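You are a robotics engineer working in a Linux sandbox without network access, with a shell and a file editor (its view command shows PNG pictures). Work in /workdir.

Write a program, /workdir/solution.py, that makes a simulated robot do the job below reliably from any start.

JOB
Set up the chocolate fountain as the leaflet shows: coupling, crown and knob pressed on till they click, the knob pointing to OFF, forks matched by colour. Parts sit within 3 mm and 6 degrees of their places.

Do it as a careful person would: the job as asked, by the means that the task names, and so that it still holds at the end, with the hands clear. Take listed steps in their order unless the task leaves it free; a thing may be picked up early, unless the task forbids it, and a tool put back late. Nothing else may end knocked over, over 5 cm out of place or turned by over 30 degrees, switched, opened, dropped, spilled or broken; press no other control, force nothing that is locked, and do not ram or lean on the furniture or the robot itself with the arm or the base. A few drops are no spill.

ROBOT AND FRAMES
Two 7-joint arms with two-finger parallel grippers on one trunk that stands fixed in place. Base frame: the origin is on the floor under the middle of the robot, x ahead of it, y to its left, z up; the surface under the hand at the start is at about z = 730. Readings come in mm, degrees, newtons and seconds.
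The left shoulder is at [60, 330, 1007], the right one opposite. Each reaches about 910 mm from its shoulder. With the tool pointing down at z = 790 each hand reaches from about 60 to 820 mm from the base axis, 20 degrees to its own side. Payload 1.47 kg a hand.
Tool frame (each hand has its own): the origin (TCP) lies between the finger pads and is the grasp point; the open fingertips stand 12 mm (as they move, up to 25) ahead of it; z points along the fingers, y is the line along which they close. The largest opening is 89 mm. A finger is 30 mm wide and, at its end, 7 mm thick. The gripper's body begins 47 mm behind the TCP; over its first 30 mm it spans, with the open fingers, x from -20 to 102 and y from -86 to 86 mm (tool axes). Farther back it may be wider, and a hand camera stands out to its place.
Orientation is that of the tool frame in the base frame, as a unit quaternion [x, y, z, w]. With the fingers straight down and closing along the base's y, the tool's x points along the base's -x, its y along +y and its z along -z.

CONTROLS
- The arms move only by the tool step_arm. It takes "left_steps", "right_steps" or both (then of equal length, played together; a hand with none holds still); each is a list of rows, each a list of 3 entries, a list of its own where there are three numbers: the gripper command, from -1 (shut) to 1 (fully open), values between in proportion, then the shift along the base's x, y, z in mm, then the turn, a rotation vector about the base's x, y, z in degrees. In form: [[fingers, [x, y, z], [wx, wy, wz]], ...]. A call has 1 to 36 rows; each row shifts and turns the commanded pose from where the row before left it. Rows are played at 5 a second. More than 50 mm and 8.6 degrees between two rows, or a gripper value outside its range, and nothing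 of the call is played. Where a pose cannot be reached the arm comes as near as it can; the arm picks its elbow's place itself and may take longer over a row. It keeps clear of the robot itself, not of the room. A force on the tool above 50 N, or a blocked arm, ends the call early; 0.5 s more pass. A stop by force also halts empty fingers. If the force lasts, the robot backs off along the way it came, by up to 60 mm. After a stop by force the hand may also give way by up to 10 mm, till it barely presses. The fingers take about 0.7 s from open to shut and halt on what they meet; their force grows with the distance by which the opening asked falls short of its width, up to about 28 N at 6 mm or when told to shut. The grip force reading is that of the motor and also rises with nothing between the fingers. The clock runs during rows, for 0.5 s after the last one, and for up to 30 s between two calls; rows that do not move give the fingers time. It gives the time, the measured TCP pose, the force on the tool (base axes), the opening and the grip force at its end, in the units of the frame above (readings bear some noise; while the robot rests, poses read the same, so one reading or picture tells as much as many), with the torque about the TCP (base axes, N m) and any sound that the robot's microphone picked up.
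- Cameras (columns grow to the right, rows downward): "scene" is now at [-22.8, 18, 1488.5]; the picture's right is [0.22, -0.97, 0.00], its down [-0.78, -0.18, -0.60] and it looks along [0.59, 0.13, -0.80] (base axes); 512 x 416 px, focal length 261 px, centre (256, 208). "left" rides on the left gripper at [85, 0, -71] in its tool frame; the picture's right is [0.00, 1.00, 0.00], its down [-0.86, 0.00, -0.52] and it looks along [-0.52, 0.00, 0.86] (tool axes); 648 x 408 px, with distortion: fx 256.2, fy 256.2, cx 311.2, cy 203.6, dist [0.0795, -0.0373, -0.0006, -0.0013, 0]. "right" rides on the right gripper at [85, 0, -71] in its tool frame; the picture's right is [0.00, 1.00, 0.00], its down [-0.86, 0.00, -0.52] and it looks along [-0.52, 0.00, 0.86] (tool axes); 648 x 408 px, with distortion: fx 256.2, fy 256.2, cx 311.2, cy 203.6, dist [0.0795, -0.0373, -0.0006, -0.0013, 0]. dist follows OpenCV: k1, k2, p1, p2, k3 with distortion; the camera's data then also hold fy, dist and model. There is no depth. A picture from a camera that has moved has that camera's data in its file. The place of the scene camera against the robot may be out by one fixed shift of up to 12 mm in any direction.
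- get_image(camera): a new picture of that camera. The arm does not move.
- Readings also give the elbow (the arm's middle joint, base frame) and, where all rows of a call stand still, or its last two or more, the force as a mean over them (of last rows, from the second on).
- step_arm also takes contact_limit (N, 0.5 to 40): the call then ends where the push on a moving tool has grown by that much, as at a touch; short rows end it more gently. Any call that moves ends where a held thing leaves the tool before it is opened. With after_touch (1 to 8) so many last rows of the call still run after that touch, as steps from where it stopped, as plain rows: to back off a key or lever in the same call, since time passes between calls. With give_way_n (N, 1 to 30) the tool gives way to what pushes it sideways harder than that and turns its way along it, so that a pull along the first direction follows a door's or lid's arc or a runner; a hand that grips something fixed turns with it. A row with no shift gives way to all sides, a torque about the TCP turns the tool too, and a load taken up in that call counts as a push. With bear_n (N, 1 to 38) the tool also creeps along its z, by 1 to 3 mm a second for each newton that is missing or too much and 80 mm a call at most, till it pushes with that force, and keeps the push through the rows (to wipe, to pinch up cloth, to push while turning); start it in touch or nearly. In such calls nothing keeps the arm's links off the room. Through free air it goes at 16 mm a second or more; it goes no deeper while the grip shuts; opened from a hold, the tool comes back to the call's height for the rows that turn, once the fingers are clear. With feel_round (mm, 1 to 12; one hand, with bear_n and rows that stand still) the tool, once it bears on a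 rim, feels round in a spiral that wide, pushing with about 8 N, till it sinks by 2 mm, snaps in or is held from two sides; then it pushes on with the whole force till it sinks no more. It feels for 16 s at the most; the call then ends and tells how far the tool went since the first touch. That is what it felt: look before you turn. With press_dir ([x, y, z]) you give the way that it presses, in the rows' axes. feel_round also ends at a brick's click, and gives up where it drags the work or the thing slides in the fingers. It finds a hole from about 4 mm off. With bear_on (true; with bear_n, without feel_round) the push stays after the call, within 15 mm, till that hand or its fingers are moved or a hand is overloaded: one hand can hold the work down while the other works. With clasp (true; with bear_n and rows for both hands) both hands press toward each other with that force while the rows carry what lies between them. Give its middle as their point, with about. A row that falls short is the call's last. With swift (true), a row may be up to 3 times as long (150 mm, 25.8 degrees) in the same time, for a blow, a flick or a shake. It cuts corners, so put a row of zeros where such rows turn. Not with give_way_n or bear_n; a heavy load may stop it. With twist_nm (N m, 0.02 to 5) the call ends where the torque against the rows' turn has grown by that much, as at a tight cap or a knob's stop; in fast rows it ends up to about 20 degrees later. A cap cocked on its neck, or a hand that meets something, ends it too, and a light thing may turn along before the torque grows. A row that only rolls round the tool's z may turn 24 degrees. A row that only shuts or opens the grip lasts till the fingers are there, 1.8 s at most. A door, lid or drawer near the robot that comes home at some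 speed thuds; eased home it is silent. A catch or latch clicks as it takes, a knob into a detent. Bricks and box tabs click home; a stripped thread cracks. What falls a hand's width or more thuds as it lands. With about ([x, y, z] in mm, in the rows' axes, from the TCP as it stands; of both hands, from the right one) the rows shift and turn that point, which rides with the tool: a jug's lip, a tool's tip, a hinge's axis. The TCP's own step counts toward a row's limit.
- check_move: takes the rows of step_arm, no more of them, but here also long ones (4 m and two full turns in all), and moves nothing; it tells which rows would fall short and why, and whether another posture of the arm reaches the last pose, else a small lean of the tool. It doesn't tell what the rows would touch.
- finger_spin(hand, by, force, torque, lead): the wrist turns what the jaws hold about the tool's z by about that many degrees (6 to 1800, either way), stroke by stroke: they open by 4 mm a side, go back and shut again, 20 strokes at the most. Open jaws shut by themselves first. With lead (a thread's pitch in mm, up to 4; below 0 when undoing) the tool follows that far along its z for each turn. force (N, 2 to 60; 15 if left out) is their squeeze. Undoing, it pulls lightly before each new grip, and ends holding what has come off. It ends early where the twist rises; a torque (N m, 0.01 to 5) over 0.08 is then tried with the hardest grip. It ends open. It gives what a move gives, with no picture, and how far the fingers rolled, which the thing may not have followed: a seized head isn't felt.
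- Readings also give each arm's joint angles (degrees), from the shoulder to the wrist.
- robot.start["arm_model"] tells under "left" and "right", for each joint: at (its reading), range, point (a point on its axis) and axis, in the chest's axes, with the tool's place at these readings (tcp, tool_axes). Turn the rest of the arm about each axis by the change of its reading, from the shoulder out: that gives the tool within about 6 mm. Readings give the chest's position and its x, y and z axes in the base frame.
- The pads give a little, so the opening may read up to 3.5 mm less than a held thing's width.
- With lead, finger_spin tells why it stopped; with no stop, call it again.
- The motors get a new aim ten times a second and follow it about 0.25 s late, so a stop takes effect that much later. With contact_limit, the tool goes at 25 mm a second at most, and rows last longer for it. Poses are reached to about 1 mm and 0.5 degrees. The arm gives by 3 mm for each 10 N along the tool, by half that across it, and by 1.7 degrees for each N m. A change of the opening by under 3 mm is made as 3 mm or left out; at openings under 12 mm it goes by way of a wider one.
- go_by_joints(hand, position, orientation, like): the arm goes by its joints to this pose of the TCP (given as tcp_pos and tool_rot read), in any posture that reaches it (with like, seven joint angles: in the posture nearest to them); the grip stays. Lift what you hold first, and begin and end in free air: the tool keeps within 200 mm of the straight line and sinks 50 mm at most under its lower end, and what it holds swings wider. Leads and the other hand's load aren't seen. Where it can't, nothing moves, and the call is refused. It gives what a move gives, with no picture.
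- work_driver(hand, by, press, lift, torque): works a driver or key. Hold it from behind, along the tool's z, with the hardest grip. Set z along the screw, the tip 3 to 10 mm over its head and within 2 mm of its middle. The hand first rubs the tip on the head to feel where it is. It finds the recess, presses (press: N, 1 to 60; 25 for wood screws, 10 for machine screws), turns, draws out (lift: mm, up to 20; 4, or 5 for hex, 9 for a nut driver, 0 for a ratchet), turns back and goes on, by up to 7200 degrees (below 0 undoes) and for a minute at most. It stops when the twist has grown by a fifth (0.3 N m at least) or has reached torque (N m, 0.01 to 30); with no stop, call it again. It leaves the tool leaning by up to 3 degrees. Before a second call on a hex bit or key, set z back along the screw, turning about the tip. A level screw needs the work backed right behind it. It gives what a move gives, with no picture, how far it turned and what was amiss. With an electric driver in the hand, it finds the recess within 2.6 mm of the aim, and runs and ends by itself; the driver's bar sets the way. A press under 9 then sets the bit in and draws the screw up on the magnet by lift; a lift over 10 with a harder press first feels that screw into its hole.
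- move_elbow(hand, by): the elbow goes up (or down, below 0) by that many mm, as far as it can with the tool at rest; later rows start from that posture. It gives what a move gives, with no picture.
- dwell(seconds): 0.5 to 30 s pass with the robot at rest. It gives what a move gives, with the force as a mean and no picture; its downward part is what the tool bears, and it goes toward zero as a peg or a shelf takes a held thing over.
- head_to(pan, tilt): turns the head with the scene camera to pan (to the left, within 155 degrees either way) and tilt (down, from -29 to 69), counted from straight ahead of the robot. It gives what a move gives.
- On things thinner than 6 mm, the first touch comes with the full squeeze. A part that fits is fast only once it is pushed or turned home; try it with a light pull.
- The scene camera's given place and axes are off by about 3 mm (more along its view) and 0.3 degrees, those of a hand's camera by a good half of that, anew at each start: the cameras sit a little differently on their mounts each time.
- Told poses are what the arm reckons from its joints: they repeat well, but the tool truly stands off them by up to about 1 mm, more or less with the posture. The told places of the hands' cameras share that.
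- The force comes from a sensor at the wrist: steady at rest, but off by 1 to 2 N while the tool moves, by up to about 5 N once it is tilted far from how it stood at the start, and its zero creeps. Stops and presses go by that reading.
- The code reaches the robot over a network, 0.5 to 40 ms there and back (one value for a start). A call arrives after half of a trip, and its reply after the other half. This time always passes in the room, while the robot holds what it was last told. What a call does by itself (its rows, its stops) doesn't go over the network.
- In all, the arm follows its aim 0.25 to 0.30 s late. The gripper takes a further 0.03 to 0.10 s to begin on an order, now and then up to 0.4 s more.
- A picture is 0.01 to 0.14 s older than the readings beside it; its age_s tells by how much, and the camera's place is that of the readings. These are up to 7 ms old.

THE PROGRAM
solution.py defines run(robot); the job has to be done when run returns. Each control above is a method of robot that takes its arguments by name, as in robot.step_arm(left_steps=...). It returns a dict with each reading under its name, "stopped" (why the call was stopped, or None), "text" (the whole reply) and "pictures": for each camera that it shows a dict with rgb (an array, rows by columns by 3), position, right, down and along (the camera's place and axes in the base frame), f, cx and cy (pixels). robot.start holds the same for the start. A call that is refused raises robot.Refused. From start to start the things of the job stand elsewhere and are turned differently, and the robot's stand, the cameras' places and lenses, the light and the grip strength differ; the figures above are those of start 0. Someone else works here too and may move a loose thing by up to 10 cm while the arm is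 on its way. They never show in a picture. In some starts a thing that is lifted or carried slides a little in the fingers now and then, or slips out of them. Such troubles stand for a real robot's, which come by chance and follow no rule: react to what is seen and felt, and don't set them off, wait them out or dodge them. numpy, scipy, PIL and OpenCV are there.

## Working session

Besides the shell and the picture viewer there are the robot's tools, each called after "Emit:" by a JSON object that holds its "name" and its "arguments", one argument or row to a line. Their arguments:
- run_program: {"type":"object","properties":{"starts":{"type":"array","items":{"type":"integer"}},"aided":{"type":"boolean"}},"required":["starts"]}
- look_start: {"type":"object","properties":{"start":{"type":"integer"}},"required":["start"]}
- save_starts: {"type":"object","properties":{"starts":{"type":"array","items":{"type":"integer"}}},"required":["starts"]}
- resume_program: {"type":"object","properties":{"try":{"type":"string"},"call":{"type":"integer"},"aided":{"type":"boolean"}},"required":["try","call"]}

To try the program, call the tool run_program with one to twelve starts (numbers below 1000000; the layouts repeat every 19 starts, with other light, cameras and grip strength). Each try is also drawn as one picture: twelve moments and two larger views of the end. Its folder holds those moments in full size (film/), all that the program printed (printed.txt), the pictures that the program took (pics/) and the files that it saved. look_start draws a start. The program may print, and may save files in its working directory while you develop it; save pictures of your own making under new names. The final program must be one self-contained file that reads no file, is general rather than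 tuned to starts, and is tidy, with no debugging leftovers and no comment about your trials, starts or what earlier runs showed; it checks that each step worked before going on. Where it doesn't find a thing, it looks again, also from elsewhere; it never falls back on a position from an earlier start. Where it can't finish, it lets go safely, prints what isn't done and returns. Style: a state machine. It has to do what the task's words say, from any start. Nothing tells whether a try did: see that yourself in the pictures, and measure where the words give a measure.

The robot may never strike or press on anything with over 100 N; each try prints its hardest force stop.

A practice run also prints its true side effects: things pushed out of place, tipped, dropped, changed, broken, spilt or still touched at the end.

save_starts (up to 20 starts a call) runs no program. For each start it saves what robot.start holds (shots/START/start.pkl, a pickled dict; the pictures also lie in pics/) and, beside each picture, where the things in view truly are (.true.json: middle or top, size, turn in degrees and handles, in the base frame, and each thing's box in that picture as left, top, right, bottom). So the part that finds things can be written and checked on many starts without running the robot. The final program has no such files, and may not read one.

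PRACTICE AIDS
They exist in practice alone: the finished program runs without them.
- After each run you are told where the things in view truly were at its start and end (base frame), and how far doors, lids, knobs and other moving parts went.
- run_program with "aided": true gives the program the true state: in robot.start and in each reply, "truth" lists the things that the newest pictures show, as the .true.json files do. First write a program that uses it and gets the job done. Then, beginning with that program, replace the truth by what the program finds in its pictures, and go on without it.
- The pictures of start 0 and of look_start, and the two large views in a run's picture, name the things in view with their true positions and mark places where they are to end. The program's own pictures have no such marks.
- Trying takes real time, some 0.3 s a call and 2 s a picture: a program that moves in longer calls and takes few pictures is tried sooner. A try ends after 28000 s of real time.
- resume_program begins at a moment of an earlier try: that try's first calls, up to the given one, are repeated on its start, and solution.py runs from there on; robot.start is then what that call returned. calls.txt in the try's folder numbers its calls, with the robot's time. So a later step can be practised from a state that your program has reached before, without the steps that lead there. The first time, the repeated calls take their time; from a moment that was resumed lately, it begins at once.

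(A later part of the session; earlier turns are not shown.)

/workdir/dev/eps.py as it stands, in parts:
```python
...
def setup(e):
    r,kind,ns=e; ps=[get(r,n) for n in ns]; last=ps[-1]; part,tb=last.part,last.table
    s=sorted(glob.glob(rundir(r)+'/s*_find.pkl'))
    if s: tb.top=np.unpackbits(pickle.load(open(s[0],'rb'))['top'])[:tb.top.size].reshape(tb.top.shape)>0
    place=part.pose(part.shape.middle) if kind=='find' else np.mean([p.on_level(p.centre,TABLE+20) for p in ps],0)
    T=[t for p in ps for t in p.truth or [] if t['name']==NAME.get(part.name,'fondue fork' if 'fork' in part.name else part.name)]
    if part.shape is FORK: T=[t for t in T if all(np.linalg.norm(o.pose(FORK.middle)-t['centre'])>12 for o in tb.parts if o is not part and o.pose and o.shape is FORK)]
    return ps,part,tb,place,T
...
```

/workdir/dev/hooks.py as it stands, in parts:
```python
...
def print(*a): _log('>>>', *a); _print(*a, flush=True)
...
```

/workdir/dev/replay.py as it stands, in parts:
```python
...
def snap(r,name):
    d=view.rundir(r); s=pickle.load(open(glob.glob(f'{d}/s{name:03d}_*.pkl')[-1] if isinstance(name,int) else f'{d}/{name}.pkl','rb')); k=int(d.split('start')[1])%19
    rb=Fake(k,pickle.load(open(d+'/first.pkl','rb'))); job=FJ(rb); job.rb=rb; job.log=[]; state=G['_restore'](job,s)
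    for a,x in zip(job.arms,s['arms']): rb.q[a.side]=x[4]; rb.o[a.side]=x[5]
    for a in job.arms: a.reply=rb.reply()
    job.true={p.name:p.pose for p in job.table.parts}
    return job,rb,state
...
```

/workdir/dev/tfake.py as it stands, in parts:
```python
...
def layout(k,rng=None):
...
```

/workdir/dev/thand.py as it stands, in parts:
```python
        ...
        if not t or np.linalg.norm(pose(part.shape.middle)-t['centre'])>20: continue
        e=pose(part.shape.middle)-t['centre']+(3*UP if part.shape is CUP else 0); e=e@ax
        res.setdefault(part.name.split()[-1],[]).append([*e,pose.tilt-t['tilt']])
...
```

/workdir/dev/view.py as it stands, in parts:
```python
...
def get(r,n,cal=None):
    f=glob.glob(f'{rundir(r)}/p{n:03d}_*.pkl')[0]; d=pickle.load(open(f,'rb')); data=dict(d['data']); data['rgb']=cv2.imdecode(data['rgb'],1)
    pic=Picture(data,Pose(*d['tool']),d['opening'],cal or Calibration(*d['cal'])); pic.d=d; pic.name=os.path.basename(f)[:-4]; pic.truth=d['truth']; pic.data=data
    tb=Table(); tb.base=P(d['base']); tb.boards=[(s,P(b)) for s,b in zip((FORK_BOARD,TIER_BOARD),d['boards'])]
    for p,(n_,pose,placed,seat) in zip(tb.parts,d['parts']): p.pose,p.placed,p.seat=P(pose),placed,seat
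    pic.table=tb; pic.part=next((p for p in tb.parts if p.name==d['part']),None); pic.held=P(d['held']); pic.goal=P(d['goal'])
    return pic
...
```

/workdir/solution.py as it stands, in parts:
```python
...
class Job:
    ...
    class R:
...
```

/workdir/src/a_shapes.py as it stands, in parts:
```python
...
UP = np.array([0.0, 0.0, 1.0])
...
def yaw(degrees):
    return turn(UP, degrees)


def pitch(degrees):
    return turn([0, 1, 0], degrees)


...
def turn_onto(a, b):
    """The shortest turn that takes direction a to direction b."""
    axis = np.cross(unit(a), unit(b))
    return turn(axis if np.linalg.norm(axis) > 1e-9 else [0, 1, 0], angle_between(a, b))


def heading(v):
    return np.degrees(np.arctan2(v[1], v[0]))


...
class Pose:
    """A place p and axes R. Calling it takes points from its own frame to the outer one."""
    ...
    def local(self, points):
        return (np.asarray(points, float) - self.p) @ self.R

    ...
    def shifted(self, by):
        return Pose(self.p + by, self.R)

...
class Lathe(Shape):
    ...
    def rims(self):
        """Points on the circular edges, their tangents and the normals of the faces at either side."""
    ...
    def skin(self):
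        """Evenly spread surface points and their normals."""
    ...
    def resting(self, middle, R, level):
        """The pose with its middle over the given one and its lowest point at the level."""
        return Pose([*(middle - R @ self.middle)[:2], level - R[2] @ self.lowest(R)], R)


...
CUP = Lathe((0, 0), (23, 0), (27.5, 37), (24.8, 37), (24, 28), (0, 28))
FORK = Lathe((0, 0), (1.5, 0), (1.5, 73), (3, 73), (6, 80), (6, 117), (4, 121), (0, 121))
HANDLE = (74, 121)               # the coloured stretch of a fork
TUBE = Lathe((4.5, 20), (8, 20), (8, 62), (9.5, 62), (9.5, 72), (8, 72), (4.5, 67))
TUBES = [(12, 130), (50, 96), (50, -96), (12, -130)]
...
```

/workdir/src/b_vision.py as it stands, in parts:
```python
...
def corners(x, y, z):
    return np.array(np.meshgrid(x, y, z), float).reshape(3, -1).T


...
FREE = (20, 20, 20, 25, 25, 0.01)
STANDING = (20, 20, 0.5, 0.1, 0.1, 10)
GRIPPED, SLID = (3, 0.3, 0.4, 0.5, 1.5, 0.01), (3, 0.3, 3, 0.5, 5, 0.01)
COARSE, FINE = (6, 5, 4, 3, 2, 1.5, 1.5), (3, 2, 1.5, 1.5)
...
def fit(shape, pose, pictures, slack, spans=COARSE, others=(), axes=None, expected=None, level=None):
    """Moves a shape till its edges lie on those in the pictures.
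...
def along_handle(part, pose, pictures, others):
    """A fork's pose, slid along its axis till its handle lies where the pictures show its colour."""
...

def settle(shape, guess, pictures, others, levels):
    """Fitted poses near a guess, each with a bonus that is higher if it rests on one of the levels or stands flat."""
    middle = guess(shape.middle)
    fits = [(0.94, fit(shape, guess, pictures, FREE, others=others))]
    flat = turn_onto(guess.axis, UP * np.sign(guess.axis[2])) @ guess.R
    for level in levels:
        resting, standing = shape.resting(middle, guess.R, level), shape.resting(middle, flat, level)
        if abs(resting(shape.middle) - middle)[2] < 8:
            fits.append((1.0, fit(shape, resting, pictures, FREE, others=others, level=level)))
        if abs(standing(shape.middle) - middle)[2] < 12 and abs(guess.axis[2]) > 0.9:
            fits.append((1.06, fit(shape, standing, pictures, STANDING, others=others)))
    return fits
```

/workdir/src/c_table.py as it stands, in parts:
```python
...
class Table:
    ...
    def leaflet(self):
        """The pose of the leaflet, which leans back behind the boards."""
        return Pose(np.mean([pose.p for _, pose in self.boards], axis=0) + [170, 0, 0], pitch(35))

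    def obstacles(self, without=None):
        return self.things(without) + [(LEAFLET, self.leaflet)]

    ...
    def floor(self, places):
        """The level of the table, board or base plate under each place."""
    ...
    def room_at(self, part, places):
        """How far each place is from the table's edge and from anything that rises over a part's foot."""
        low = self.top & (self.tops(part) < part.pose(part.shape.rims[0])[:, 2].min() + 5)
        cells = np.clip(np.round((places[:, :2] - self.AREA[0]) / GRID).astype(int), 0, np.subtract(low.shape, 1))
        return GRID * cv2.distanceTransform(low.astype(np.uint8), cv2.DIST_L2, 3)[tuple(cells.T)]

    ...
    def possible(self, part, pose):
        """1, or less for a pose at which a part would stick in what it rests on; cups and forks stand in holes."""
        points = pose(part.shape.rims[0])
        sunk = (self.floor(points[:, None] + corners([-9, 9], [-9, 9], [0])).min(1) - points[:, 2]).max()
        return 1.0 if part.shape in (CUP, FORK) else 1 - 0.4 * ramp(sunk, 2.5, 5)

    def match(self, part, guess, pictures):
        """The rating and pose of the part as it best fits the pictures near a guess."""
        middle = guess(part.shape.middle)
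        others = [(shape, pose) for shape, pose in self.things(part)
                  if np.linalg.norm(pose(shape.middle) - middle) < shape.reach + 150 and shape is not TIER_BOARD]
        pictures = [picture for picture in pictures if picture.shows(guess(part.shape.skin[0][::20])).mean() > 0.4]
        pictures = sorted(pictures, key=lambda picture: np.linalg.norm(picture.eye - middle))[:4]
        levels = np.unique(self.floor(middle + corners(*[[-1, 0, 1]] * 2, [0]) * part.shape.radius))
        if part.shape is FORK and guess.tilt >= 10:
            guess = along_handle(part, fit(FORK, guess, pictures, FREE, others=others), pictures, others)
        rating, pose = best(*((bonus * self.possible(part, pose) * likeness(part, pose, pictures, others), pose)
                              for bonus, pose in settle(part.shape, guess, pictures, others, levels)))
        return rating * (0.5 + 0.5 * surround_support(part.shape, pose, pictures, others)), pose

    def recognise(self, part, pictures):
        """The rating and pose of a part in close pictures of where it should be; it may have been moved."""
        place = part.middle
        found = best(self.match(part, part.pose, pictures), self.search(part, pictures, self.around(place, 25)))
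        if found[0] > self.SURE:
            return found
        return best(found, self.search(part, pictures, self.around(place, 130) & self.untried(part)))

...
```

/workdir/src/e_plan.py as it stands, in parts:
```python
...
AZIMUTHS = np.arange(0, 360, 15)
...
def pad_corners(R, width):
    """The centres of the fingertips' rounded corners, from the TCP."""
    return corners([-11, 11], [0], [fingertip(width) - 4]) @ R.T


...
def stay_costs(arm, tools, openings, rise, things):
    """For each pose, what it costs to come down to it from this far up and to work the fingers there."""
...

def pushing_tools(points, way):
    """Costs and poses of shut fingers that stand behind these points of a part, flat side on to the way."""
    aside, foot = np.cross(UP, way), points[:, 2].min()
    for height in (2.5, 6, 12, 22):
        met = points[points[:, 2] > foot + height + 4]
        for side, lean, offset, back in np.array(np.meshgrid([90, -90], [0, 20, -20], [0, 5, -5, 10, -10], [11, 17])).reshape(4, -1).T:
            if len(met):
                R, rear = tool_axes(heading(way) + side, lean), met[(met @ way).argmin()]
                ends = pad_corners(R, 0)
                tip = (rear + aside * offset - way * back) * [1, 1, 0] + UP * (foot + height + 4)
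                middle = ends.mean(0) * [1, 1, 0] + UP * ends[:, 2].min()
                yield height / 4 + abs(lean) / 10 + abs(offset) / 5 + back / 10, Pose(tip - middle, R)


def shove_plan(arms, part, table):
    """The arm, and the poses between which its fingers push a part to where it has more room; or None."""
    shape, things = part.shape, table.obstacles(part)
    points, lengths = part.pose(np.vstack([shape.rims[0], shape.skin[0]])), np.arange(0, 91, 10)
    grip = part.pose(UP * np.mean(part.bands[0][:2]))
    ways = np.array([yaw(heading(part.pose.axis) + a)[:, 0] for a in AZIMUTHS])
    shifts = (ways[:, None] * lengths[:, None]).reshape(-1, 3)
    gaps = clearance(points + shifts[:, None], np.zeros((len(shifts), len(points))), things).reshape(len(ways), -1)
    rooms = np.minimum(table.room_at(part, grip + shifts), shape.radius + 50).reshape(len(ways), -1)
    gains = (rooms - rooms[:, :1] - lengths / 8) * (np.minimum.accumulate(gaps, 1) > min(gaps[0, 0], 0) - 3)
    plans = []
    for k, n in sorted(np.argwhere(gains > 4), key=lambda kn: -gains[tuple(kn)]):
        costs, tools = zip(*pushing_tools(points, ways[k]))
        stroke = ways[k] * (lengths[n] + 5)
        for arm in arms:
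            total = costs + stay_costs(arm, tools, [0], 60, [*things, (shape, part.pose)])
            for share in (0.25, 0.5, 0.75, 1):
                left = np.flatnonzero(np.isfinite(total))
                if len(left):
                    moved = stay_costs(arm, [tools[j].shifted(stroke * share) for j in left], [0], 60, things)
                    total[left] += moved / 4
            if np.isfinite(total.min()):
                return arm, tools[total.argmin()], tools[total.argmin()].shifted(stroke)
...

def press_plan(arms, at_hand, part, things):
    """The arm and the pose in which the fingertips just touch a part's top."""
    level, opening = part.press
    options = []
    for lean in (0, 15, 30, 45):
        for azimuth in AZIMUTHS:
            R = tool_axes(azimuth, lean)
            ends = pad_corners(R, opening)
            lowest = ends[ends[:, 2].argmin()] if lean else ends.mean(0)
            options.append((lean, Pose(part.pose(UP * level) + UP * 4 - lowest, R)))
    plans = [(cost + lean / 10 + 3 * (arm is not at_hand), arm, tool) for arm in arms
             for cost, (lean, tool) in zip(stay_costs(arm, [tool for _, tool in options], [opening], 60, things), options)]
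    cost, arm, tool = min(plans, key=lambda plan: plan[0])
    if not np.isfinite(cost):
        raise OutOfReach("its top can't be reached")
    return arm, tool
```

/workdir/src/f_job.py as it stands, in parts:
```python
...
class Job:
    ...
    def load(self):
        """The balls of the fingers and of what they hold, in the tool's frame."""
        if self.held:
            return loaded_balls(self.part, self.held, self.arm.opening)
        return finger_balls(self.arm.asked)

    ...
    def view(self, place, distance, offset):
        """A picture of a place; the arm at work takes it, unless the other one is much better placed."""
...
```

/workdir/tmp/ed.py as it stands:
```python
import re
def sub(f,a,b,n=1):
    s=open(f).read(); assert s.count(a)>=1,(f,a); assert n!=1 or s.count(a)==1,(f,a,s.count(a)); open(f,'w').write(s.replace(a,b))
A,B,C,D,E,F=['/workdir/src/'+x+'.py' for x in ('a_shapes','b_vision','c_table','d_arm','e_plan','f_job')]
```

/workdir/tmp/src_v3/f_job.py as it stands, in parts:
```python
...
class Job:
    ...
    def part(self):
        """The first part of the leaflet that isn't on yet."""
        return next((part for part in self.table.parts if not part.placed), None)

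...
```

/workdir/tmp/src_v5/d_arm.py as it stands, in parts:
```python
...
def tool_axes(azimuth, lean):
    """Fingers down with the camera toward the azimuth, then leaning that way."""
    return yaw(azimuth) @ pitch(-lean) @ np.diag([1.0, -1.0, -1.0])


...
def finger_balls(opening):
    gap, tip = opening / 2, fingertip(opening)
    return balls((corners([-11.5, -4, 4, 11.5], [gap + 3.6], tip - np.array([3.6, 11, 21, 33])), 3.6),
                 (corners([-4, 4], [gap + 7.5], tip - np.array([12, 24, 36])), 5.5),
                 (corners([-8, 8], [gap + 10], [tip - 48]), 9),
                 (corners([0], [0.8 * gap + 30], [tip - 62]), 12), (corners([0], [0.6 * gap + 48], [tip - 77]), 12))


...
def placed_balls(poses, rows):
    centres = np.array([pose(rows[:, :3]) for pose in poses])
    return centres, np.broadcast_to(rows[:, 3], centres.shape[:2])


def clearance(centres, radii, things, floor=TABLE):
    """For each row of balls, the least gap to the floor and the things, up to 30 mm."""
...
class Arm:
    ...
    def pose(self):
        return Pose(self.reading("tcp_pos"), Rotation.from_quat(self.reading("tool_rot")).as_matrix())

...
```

```bash
cd /workdir/dev; cat > t1.py <<'E'
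from replay import *
job,rb,state=snap('017_202',704); table=job.table; part=job.part
shape, things = part.shape, table.obstacles(part)
points, lengths = part.pose(np.vstack([shape.rims[0], shape.skin[0]])), np.arange(0, 91, 10)
grip = part.pose(UP * np.mean(part.bands[0][:2]))
ways = np.array([yaw(heading(part.pose.axis) + a)[:, 0] for a in AZIMUTHS])
shifts = (ways[:, None] * lengths[:, None]).reshape(-1, 3)
gaps = clearance(points + shifts[:, None], np.zeros((len(shifts), len(points))), things).reshape(len(ways), -1)
rooms = table.room_at(part, grip + shifts).reshape(len(ways), -1)
for k in range(24):
    if gaps[k,1]>-4:
        costs,tools=zip(*pushing_tools(points,ways[k])); c=placed_balls(tools,finger_balls(0))
        a=clearance(*c,things); b=clearance(*c,[(shape,part.pose)]); j=np.argmax(np.minimum(a,b))
        print(round(heading(table.base.R.T@ways[k])),gaps[k].round().astype(int),rooms[k].round().astype(int),f'{a[j]:.1f} {b[j]:.1f}',np.isfinite(stay_costs(job.arms[0],tools,[0],60,things+[(shape,part.pose)])).sum())
print([table.base.local(p.p) for _,p in table.boards],table.base.local(table.leaflet.p))
E
OMP_NUM_THREADS=1 timeout 550 python3 t1.py
```

```text
-179 [-2 -2 -2 -2 -2 -3 -3 -3 -3 -3] [4 4 8 8 4 4 4 4 5 9] 1.2 2.8 2
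1 [ -2  -2  -2  -2  -1  -4 -11 -17 -23 -29] [4 5 8 8 4 4 8 8 8 4] 1.0 6.2 2
16 [ -2   0   0   0   0  -3 -10 -17 -22 -28] [ 4  9 11 11 15 15 19 19 15 15] -0.3 6.4 0
31 [ -2   0   0   0   0   0  -7 -13 -19 -24] [ 4  9 15 19 15  8  4  0  0  0] -2.1 6.1 0
46 [ -2   0   0   0  -1  -5  -5  -6 -11 -16] [ 4 13 19 11  4  0  0  0  0  0] -2.8 5.5 0
61 [-2  0  0  0 -5 -5 -5 -5 -5 -5] [ 4 11 15  8  0  0  0  0  0  0] -5.6 5.9 0
76 [-2  0  0 -2 -5 -5 -5 -5 -5 -5] [ 4 11 11  4  0  0  0  0  0  0] -8.0 1.8 0
91 [-2  0  0 -3 -5 -5 -5 -5 -5 -5] [ 4 15 11  0  0  0  0  0  0  0] -7.9 6.6 0
106 [-2  0  0 -3 -5 -5 -5 -5 -5 -5] [ 4 15 11  4  0  0  0  0  0  0] -7.9 -1.4 0
121 [-2  0  0 -2 -5 -5 -5 -5 -5 -5] [ 4 11 11  4  0  0  0  0  0  0] -7.3 -2.9 0
136 [-2  0  0  0 -3 -5 -5 -5 -5 -5] [ 4 11 15  8  0  0  0  0  0  0] -2.7 0.4 0
151 [-2  0  0  0  0 -2 -5 -5 -5 -5] [ 4 11 15 15  8  4  0  0  0  0] -1.8 1.3 0
166 [-2  0  0  0  0  0  0  0 -1 -3] [ 4  8 11 15 11 15 11  8  4  0] -0.2 2.1 0
[array([-68.96, 307.51,  -0.79]), array([ -15.7 , -305.74,    0.11])] [127.    15.94  -0.  ]
```

```bash
cd /workdir/tmp && cat > e1.py <<'E'
from ed import *
s=open(E).read(); a=s.index('def pushing_tools('); b=s.index('def press_plan(')
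s=s[:a]+'''def pushing_tools(points, way):
    """Costs and poses of shut fingers that stand behind these points of a part, flat side on to the way."""
    aside, foot = np.cross(UP, way), points[:, 2].min()
    for height in (2.5, 6, 9, 13, 22):
        met = points[points[:, 2] > foot + max(height + 2, 9)]
        for side, lean in corners([90, -90], [0, 20, -20], [0])[:, :2] if len(met) else []:
            R, rear = tool_axes(heading(way) + side, lean), met[(met @ way).argmin()]
            ends = pad_corners(R, 0)
            tool = Pose([*(rear - ends.mean(0))[:2], foot + height + 4 - ends[:, 2].min()], R)
            for offset, back, _ in corners(np.arange(-12, 13, 2), [11, 17], [0]):
                yield height / 4 + abs(lean) / 10 + abs(offset) / 5 + back / 10, tool.shifted(aside * offset - way * back)


def shove_plan(arms, part, table):
    """The arm, and the poses between which its fingers push a part to where it has more room; or None."""
    shape, things = part.shape, table.obstacles(part)
    points, lengths = part.pose(np.vstack([shape.rims[0], shape.skin[0]])), np.arange(0, 161, 10)
    ways = np.array([yaw(heading(part.pose.axis) + a)[:, 0] for a in AZIMUTHS])
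    shifts = (ways[:, None] * lengths[:, None]).reshape(-1, 3)
    gaps = clearance(points + shifts[:, None], np.zeros((len(shifts), len(points))), things).reshape(len(ways), -1)
    rooms = table.room_at(part, part.pose(UP * np.mean(part.bands[0][:2])) + shifts).reshape(len(ways), -1)
    gains = np.minimum(rooms, shape.radius + 50) - rooms[:, :1] - lengths / 15
    gains *= (np.minimum.accumulate(gaps, 1) > min(gaps[0, 0], 0) - 3) & (rooms > shape.radius + 15)
    for k in np.argsort(-gains.max(1))[:(gains.max(1) > 3).sum()]:
        costs, tools = zip(*pushing_tools(points, ways[k]))
        stroke = ways[k] * (lengths[gains[k].argmax()] + 5)
        for arm in arms:
            total = costs + stay_costs(arm, tools, [0], 60, [*things, (shape, part.pose)])
            for j in np.argsort(total)[:min(np.isfinite(total).sum(), 12)]:
                along = [tools[j].shifted(stroke * share) for share in np.linspace(0, 1, 12)]
                if np.isfinite(stay_costs(arm, along, [0], 60, things)).all():
                    return arm, along[0], along[-1]
    return None


'''+s[b:]; open(E,'w').write(s)
E
python3 e1.py; cd ../dev; cat > t1.py <<'E'
from replay import *
job,rb,state=snap('017_202',704); t=job.table; part=job.part
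print(t.base.local(part.middle), part.pose.axis)
def tell(t,part,arms):
    t0=time.time(); pl=shove_plan(arms,part,t)
    if pl: a,s,e=pl; print(a.side,t.base.local(s.p),t.base.local(e.p),'az',heading(s.R[:,0]),'tilt',180-s.tilt,time.time()-t0)
    else: print(None,time.time()-t0)
    return pl
tell(t,part,job.arms)
for n in (156,176,224):
    ps=[view.get('017_202',k) for k in range(n,n+4)]; r,part.pose=t.recognise(part,ps); print(r,t.base.local(part.pose([[0,0,0],[0,0,121]])).ravel()); tell(t,part,job.arms)
pic=view.get('015_12',139); ps=[view.get('015_12',n) for n in range(136,140)]; t=pic.table; t.top=layout(12).top; part=pic.part; r,part.pose=t.recognise(part,ps); print(t.base.local(part.pose([[0,0,0],[0,0,121]])))
tell(t,part,job.arms)
E
OMP_NUM_THREADS=1 timeout 550 python3 t1.py
```

```text
[  9.34 154.71   7.05] [-0.99  0.08  0.09]
left [ -3.9  173.62  39.89] [-118.89  172.27   39.65] az 85.59244963829602 tilt 20.000000000294875 0.4952719211578369
0.4682892210548668 [ 70.47 155.08   6.9  -50.52 155.02   5.22]
None 0.31342577934265137
0.47985373912094037 [ 69.74 154.61   1.46 -50.86 153.62  11.23]
left [-12.94 173.2   39.6 ] [-127.94  172.24   39.36] az 85.39903950993438 tilt 20.000000000294875 0.4400954246520996
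0.4559321419873361 [ 69.54 155.23   1.7  -51.11 153.82  10.91]
left [-18.93 173.01  39.84] [-133.92  171.66   39.59] az 85.59434589949089 tilt 20.000000000294875 0.4638829231262207
[[ -69.38 -152.56   25.86]
 [  36.77  -94.49   25.66]]
None 3.1190528869628906
```

```bash
cd /workdir/tmp && cat > e1.py <<'E'
from ed import *
s=open(B).read(); a=s.index('def settle(')
s=s[:a]+'''def settle(shape, guess, pictures, others, levels):
    """Fitted poses near a guess, each with a bonus that is higher if it touches one of the levels or is steady on it."""
    middle = guess(shape.middle)
    fits = [(0.94, fit(shape, guess, pictures, FREE, others=others))]
    tilt = min(0, 180, *shape.lying_tilts, key=lambda tilt: abs(tilt - guess.tilt))
    R = turn_onto(guess.axis, yaw(heading(guess.axis)) @ pitch(tilt)[:, 2]) @ guess.R
    for level in levels:
        touching, steady = shape.resting(middle, guess.R, level), shape.resting(middle, R, level)
        if abs(touching(shape.middle) - middle)[2] < 8:
            fits.append((1.0, fit(shape, touching, pictures, FREE, others=others, level=level)))
        if abs(steady(shape.middle) - middle)[2] < 12 and abs(tilt - guess.tilt) < 25:
            fits.append((1.1, fit(shape, steady, pictures, STANDING, others=others, axes=np.eye(3))))
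    return fits
'''; open(B,'w').write(s)
sub(C,"what it rests on; cups and forks stand in holes.","what it rests on; a cup may stand in a well.")
sub(C,"if part.shape in (CUP, FORK) else","if part.shape is CUP else")
E
python3 e1.py; cd ../dev; cat > tly.py <<'E'
from eps import *
E=pickle.load(open('eps.pkl','rb'))
for k,e in list(enumerate(E))[int(sys.argv[1])::2]:
    if e[1]!='find' or e[0]=='017_200' and e[2][0]>102: continue
    ps,part,tb,place,T=setup(e)
    if not T: continue
    t=min(T,key=lambda t:np.linalg.norm(place-t['centre']))
    if t['tilt']<4: continue
    r,pose=tb.recognise(part,ps); d=pose(part.shape.middle)+pose.axis*3*(part.shape is CUP)-t['centre']
    print(k,part.name[-6:],f'{r:.2f}',d.round().astype(int),f"t{pose.tilt:.0f}/{t['tilt']};",end=' ',flush=True)
E
(OMP_NUM_THREADS=1 python3 tly.py 0 > c1.txt 2>&1 &) ; OMP_NUM_THREADS=1 timeout 550 python3 tly.py 1; sleep 15; echo; cat c1.txt
```

```text
1 upling 0.56 [0 0 0] t90/90; 3 basin 0.55 [-1 -1  1] t19/19; 5 e tier 0.46 [0 0 0] t170/170; 7 e tier 0.48 [0 0 1] t171/170; 9 e tier 0.47 [0 0 1] t170/170; 11 e tier 0.47 [0 0 1] t171/170; 17 upling 0.62 [0 0 1] t90/90; 19 upling 0.49 [0 0 0] t90/85; 21 tower 0.55 [1 0 1] t96/97; 27 upling 0.62 [1 0 1] t90/90; 29 upling 0.52 [ 1  0 -1] t90/86; 31 tower 0.44 [1 0 1] t96/96; 35 n fork 0.59 [2 1 2] t90/88; 37 n fork 0.59 [2 1 1] t90/88; 39 n fork 0.58 [3 1 1] t90/88; 41 n fork 0.59 [3 1 1] t90/88; 43 l tier 0.53 [ 1  0 -1] t9/9; 45 upling 0.65 [0 0 0] t90/90; 49 l tier 0.48 [ 0  1 -1] t11/11; 51 allows 0.59 [ 1  0 -1] t26/26; 53 allows 0.55 [-1  0 -1] t83/80; 61 upling 0.58 [1 0 1] t116/117; 65 w fork 0.64 [1 0 0] t87/88; 67 w fork 0.51 [ 2 -1  3] t101/97; 79 crown 0.47 [1 0 1] t75/76; 85 upling 0.65 [0 1 1] t90/90; 91 n fork 0.64 [0 1 0] t87/88; 93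 e fork 0.47 [1 2 1] t100/98; 95 e fork 0.63 [0 1 1] t90/88; 97 e fork 0.63 [-1  1  0] t87/88; 99 w fork 0.55 [-1  0  1] t90/88; 105 upling 0.64 [0 0 1] t90/90; 109 allows 0.66 [ 0  0 -1] t15/16; 135 upling 0.58 [0 0 0] t83/86; 139 tower 0.36 [-1 -1  0] t96/96; 147 w fork 0.48 [-2 -1  2] t85/88; 149 w fork 0.45 [-2 -2  0] t87/88; 151 w fork 0.49 [-2 -1  1] t87/88; 155 l tier 0.48 [0 0 0] t9/9; 167 n fork 0.42 [ 1 -1  1] t6/5; 169 upling 0.67 [1 0 1] t90/90; 171 upling 0.63 [-1  0 -1] t90/86; 173 tower 0.54 [-1  1  0] t96/96; 175 tower 0.50 [-1  1  0] t96/96; 183 upling 0.60 [1 0 1] t90/90; 199 knob 0.66 [2 0 1] t22/25; 201 tower 0.20 [-57 441   0] t96/96; 205 upling 0.58 [ 0 -1  1] t90/90; 
6 e tier 0.49 [0 0 1] t170/170; 8 e tier 0.49 [0 0 0] t171/170; 10 e tier 0.48 [0 0 1] t171/170; 12 e tier 0.48 [0 0 1] t171/170; 16 knob 0.72 [1 0 1] t29/28; 26 knob 0.67 [2 1 1] t25/25; 32 tower 0.50 [1 1 0] t96/96; 36 n fork 0.58 [2 1 1] t90/88; 38 n fork 0.57 [2 1 1] t90/88; 40 n fork 0.58 [2 1 2] t90/88; 50 allows 0.54 [1 0 0] t26/26; 54 allows 0.57 [ 0  0 -2] t83/80; 62 upling 0.70 [1 0 0] t90/86; 68 w fork 0.54 [2 0 0] t98/97; 74 upling 0.55 [1 0 1] t90/90; 76 auger 0.35 [1 0 1] t90/90; 80 allows 0.53 [2 0 0] t15/15; 86 allows 0.68 [0 0 0] t15/15; 90 n fork 0.52 [ 2 -1  4] t113/108; 94 e fork 0.46 [0 1 0] t98/98; 132 knob 0.68 [1 0 1] t26/25; 134 upling 0.61 [0 0 1] t90/90; 136 upling 0.60 [ 0  0 -1] t90/86; 138 upling 0.55 [0 0 1] t48/51; 140 tower 0.39 [-1  0 -1] t95/96; 144 w fork 0.48 [-2  0  0] t87/88; 146 w fork 0.43 [-2  0  0] t87/88; 148 w fork 0.45 [-2 -1  1] t87/88; 150 w fork 0.44 [-1  0  0] t87/88; 152 w fork 0.50 [-1  0  1] t90/88; 158 upling 0.56 [0 1 1] t90/90; 182 e fork 0.57 [-1 -1  0] t5/5; 198 knob 0.66 [2 0 0] t22/25; 
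```

```bash
cd /workdir/tmp && cat > e1.py <<'E'
from ed import *
sub(B,'''            fits.append((1.1, fit(shape, steady, pictures, STANDING, others=others, axes=np.eye(3))))''','''            slack = LYING if tilt % 180 else STANDING
            fits.append((1.1, fit(shape, steady, pictures, slack, others=others, axes=np.eye(3))))''')
sub(B,"STANDING = (20, 20, 0.5, 0.1, 0.1, 10)\n","STANDING, LYING = (20, 20, 0.5, 0.1, 0.1, 10), (20, 20, 0.5, 1, 1, 10)\n")
E
python3 e1.py; cd ../dev; sed -i "s/    if t\['tilt'\]<4: continue/    if not 70<t['tilt']<100: continue/" tly.py
(OMP_NUM_THREADS=1 python3 tly.py 0 > c1.txt 2>&1 &) ; OMP_NUM_THREADS=1 timeout 550 python3 tly.py 1; sleep 15; echo; cat c1.txt; grep -h -A1 "^PICK coupling" ../runs/016*/log.txt | head -0;  grep -h -B1 "^PICK coupling" ../runs/01[67]*/log.txt | grep -o "t[0-9.]* err.*plan" | cut -c1-50 | head -30
```

```text
1 upling 0.57 [0 0 0] t90/90; 17 upling 0.62 [0 0 1] t90/90; 19 upling 0.52 [0 0 0] t88/85; 21 tower 0.56 [1 0 1] t95/97; 27 upling 0.62 [1 0 1] t90/90; 29 upling 0.52 [ 1  0 -1] t90/86; 31 tower 0.45 [1 0 0] t95/96; 35 n fork 0.59 [2 1 2] t90/88; 37 n fork 0.59 [2 1 1] t90/88; 39 n fork 0.58 [2 1 1] t90/88; 41 n fork 0.58 [2 1 1] t90/88; 45 upling 0.65 [0 0 0] t90/90; 53 allows 0.54 [0 0 1] t80/80; 65 w fork 0.65 [1 0 0] t86/88; 67 w fork 0.51 [ 2 -1  3] t101/97; 79 crown 0.49 [1 0 0] t77/76; 85 upling 0.65 [0 1 1] t90/90; 91 n fork 0.66 [0 1 0] t88/88; 93 e fork 0.49 [1 2 1] t95/98; 95 e fork 0.64 [0 1 1] t89/88; 97 e fork 0.63 [0 1 1] t89/88; 99 w fork 0.55 [-1  0  1] t90/88; 105 upling 0.65 [0 0 1] t90/90; 135 upling 0.60 [ 0  0 -1] t89/86; 139 tower 0.36 [-1 -1  0] t96/96; 147 w fork 0.50 [-2 -1  1] t86/88; 149 w fork 0.44 [-2 -2  0] t86/88; 151 w fork 0.47 [-1 -1  0] t88/88; 169 upling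 0.67 [1 0 1] t90/90; 171 upling 0.66 [ 0  0 -1] t88/86; 173 tower 0.54 [-1  1  0] t96/96; 175 tower 0.50 [-1  1  0] t96/96; 183 upling 0.60 [1 0 1] t90/90; 201 tower 0.20 [-57 441   0] t96/96; 205 upling 0.57 [-1 -1  1] t90/90; 
32 tower 0.51 [1 1 0] t95/96; 36 n fork 0.58 [2 1 1] t90/88; 38 n fork 0.56 [2 1 1] t90/88; 40 n fork 0.59 [2 1 2] t90/88; 54 allows 0.57 [ 0  1 -2] t82/80; 62 upling 0.73 [1 0 0] t88/86; 68 w fork 0.54 [2 0 0] t98/97; 74 upling 0.55 [1 0 1] t91/90; 76 auger 0.35 [1 0 1] t90/90; 94 e fork 0.48 [0 1 2] t93/98; 134 upling 0.61 [0 0 1] t90/90; 136 upling 0.61 [ 0 -1  0] t89/86; 140 tower 0.39 [-1  0 -1] t95/96; 144 w fork 0.50 [-1  0  0] t88/88; 146 w fork 0.43 [-2  0  0] t86/88; 148 w fork 0.48 [-1 -1  0] t87/88; 150 w fork 0.45 [-1  0  0] t88/88; 152 w fork 0.50 [-1  0  1] t90/88; 158 upling 0.56 [0 1 1] t90/90; t91.1 err[0.1 0.7 0.5] tt90 plan
t90.3 err[0.3 0.7 0.5] tt90 plan
t90.4 err[ 0.5 -0.4  0.8] tt90 plan
t90.4 err[ 0.2 -0.3  0.6] tt90 plan
t86.7 err[ 0.1 -0.6 -0.1] tt86 plan
t48.5 err[0.1 0.  0.5] tt51 plan
t90.3 err[0.3 1.1 1.1] tt90 plan
t90.1 err[1.2 0.4 0.8] tt90 plan
t86.7 err[-0.4 -0.4 -0.4] tt86 plan
t90.9 err[ 0.9 -0.2  0.5] tt90 plan
```

```bash
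cd /workdir/tmp && cat > e1.py <<'E'
from ed import *
sub(B,'''            slack = LYING if tilt % 180 else STANDING
            fits.append((1.1, fit(shape, steady, pictures, slack, others=others, axes=np.eye(3))))''','''            fits.append((1.08, fit(shape, steady, pictures, STANDING, others=others, axes=np.eye(3))))''')
sub(B,"STANDING, LYING = (20, 20, 0.5, 0.1, 0.1, 10), (20, 20, 0.5, 1, 1, 10)\n","STANDING = (20, 20, 0.5, 0.1, 0.1, 10)\n")
sub(B,'''    tilt = min(0, 180, *shape.lying_tilts, key=lambda tilt: abs(tilt - guess.tilt))
''','''    tilt = min(0, FORK_LYING if shape is FORK else 180, key=lambda tilt: abs(tilt - guess.tilt))
''')
sub(A,'''TUBE = Lathe''','''FORK_LYING = 88                  # its tilt on a level top
TUBE = Lathe''')
sub(C,'''        levels = np.unique(self.floor(middle + corners(*[[-1, 0, 1]] * 2, [0]) * part.shape.radius))
        if part.shape is FORK and guess.tilt >= 10:
            guess = along_handle(part, fit(FORK, guess, pictures, FREE, others=others), pictures, others)
''','''        if part.shape is FORK and guess.tilt >= 10:
            guess = along_handle(part, fit(FORK, guess, pictures, FREE, others=others), pictures, others)
            middle = guess(UP * np.mean(HANDLE))
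        levels = np.unique(self.floor(middle + corners(*[[-1, 0, 1]] * 2, [0]) * part.shape.radius))
''')
E
python3 e1.py; cd ../dev; sed -i "s/    if not 70<t\['tilt'\]<100: continue/    if not 70<t['tilt']<120 or part.shape is not FORK: continue/" tly.py
(OMP_NUM_THREADS=1 python3 tly.py 0 > c1.txt 2>&1 &) ; OMP_NUM_THREADS=1 timeout 550 python3 tly.py 1; sleep 5; echo; cat c1.txt; echo; OMP_NUM_THREADS=1 timeout 550 python3 t1.py
```

```text
35 n fork 0.56 [2 1 1] t88/88; 37 n fork 0.56 [2 1 1] t88/88; 39 n fork 0.55 [2 1 1] t88/88; 41 n fork 0.55 [2 1 1] t88/88; 65 w fork 0.61 [1 0 0] t88/88; 67 w fork 0.51 [ 2 -1  3] t101/97; 91 n fork 0.65 [0 1 0] t88/88; 93 e fork 0.47 [1 2 1] t100/98; 95 e fork 0.62 [0 1 1] t88/88; 97 e fork 0.62 [-1  1  1] t88/88; 99 w fork 0.54 [0 0 0] t88/88; 147 w fork 0.48 [-2 -1  2] t85/88; 149 w fork 0.44 [-2 -2  1] t88/88; 151 w fork 0.46 [-2 -1  2] t86/88; 
36 n fork 0.56 [2 0 1] t88/88; 38 n fork 0.55 [2 1 1] t88/88; 40 n fork 0.55 [2 1 1] t88/88; 68 w fork 0.54 [2 0 0] t98/97; 90 n fork 0.52 [ 2 -1  4] t113/108; 94 e fork 0.46 [0 1 0] t98/98; 144 w fork 0.48 [-1  0  0] t88/88; 146 w fork 0.41 [-2  0  0] t88/88; 148 w fork 0.49 [-1 -1  1] t88/88; 150 w fork 0.45 [-1  0  1] t88/88; 152 w fork 0.50 [-1  0  1] t88/88; 
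[  9.34 154.71   7.05] [-0.99  0.08  0.09]
left [ -3.9  173.62  39.89] [-118.89  172.27   39.65] az 85.59244963829602 tilt 20.000000000294875 0.5164668560028076
0.49708518933101725 [ 70.01 155.34   3.53 -50.93 154.42   7.51]
None 0.4983079433441162
0.48039482052944926 [ 69.75 154.63   1.47 -50.85 153.63  11.22]
left [-12.94 173.28  39.62] [-127.94  172.31   39.38] az 85.40401893097152 tilt 20.000000000294875 0.4534890651702881
0.4559321419873361 [ 69.54 155.23   1.7  -51.11 153.82  10.91]
left [-18.93 173.01  39.84] [-133.92  171.66   39.59] az 85.59434589949089 tilt 20.000000000294875 0.48157310485839844
[[ -69.82 -152.55   23.07]
 [  36.45  -94.85   27.34]]
None 3.447161912918091
```

```bash
cd /workdir; ls; wc -l src/*.py; cat build.sh
```

```text
build.sh
dev
pics
runs
shots
solution.py
src
start0
tmp
   408 src/a_shapes.py
   532 src/b_vision.py
   180 src/c_table.py
   372 src/d_arm.py
   208 src/e_plan.py
   457 src/f_job.py
  2157 total
#!/bin/bash
# build.sh [dev [drop-probability [folder:snapshot[:last part]]]] : joins the modules into solution.py
cd /workdir; cat src/*.py > solution.py
[ "$1" = dev ] && sed -e "s/^_DROP = .*/_DROP = ${2:-0.0}/" -e "s/^_RESUME = .*/_RESUME = '$3'/" dev/hooks.py >> solution.py
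python3 -c "import ast;ast.parse(open('solution.py').read())" && wc -l solution.py
```

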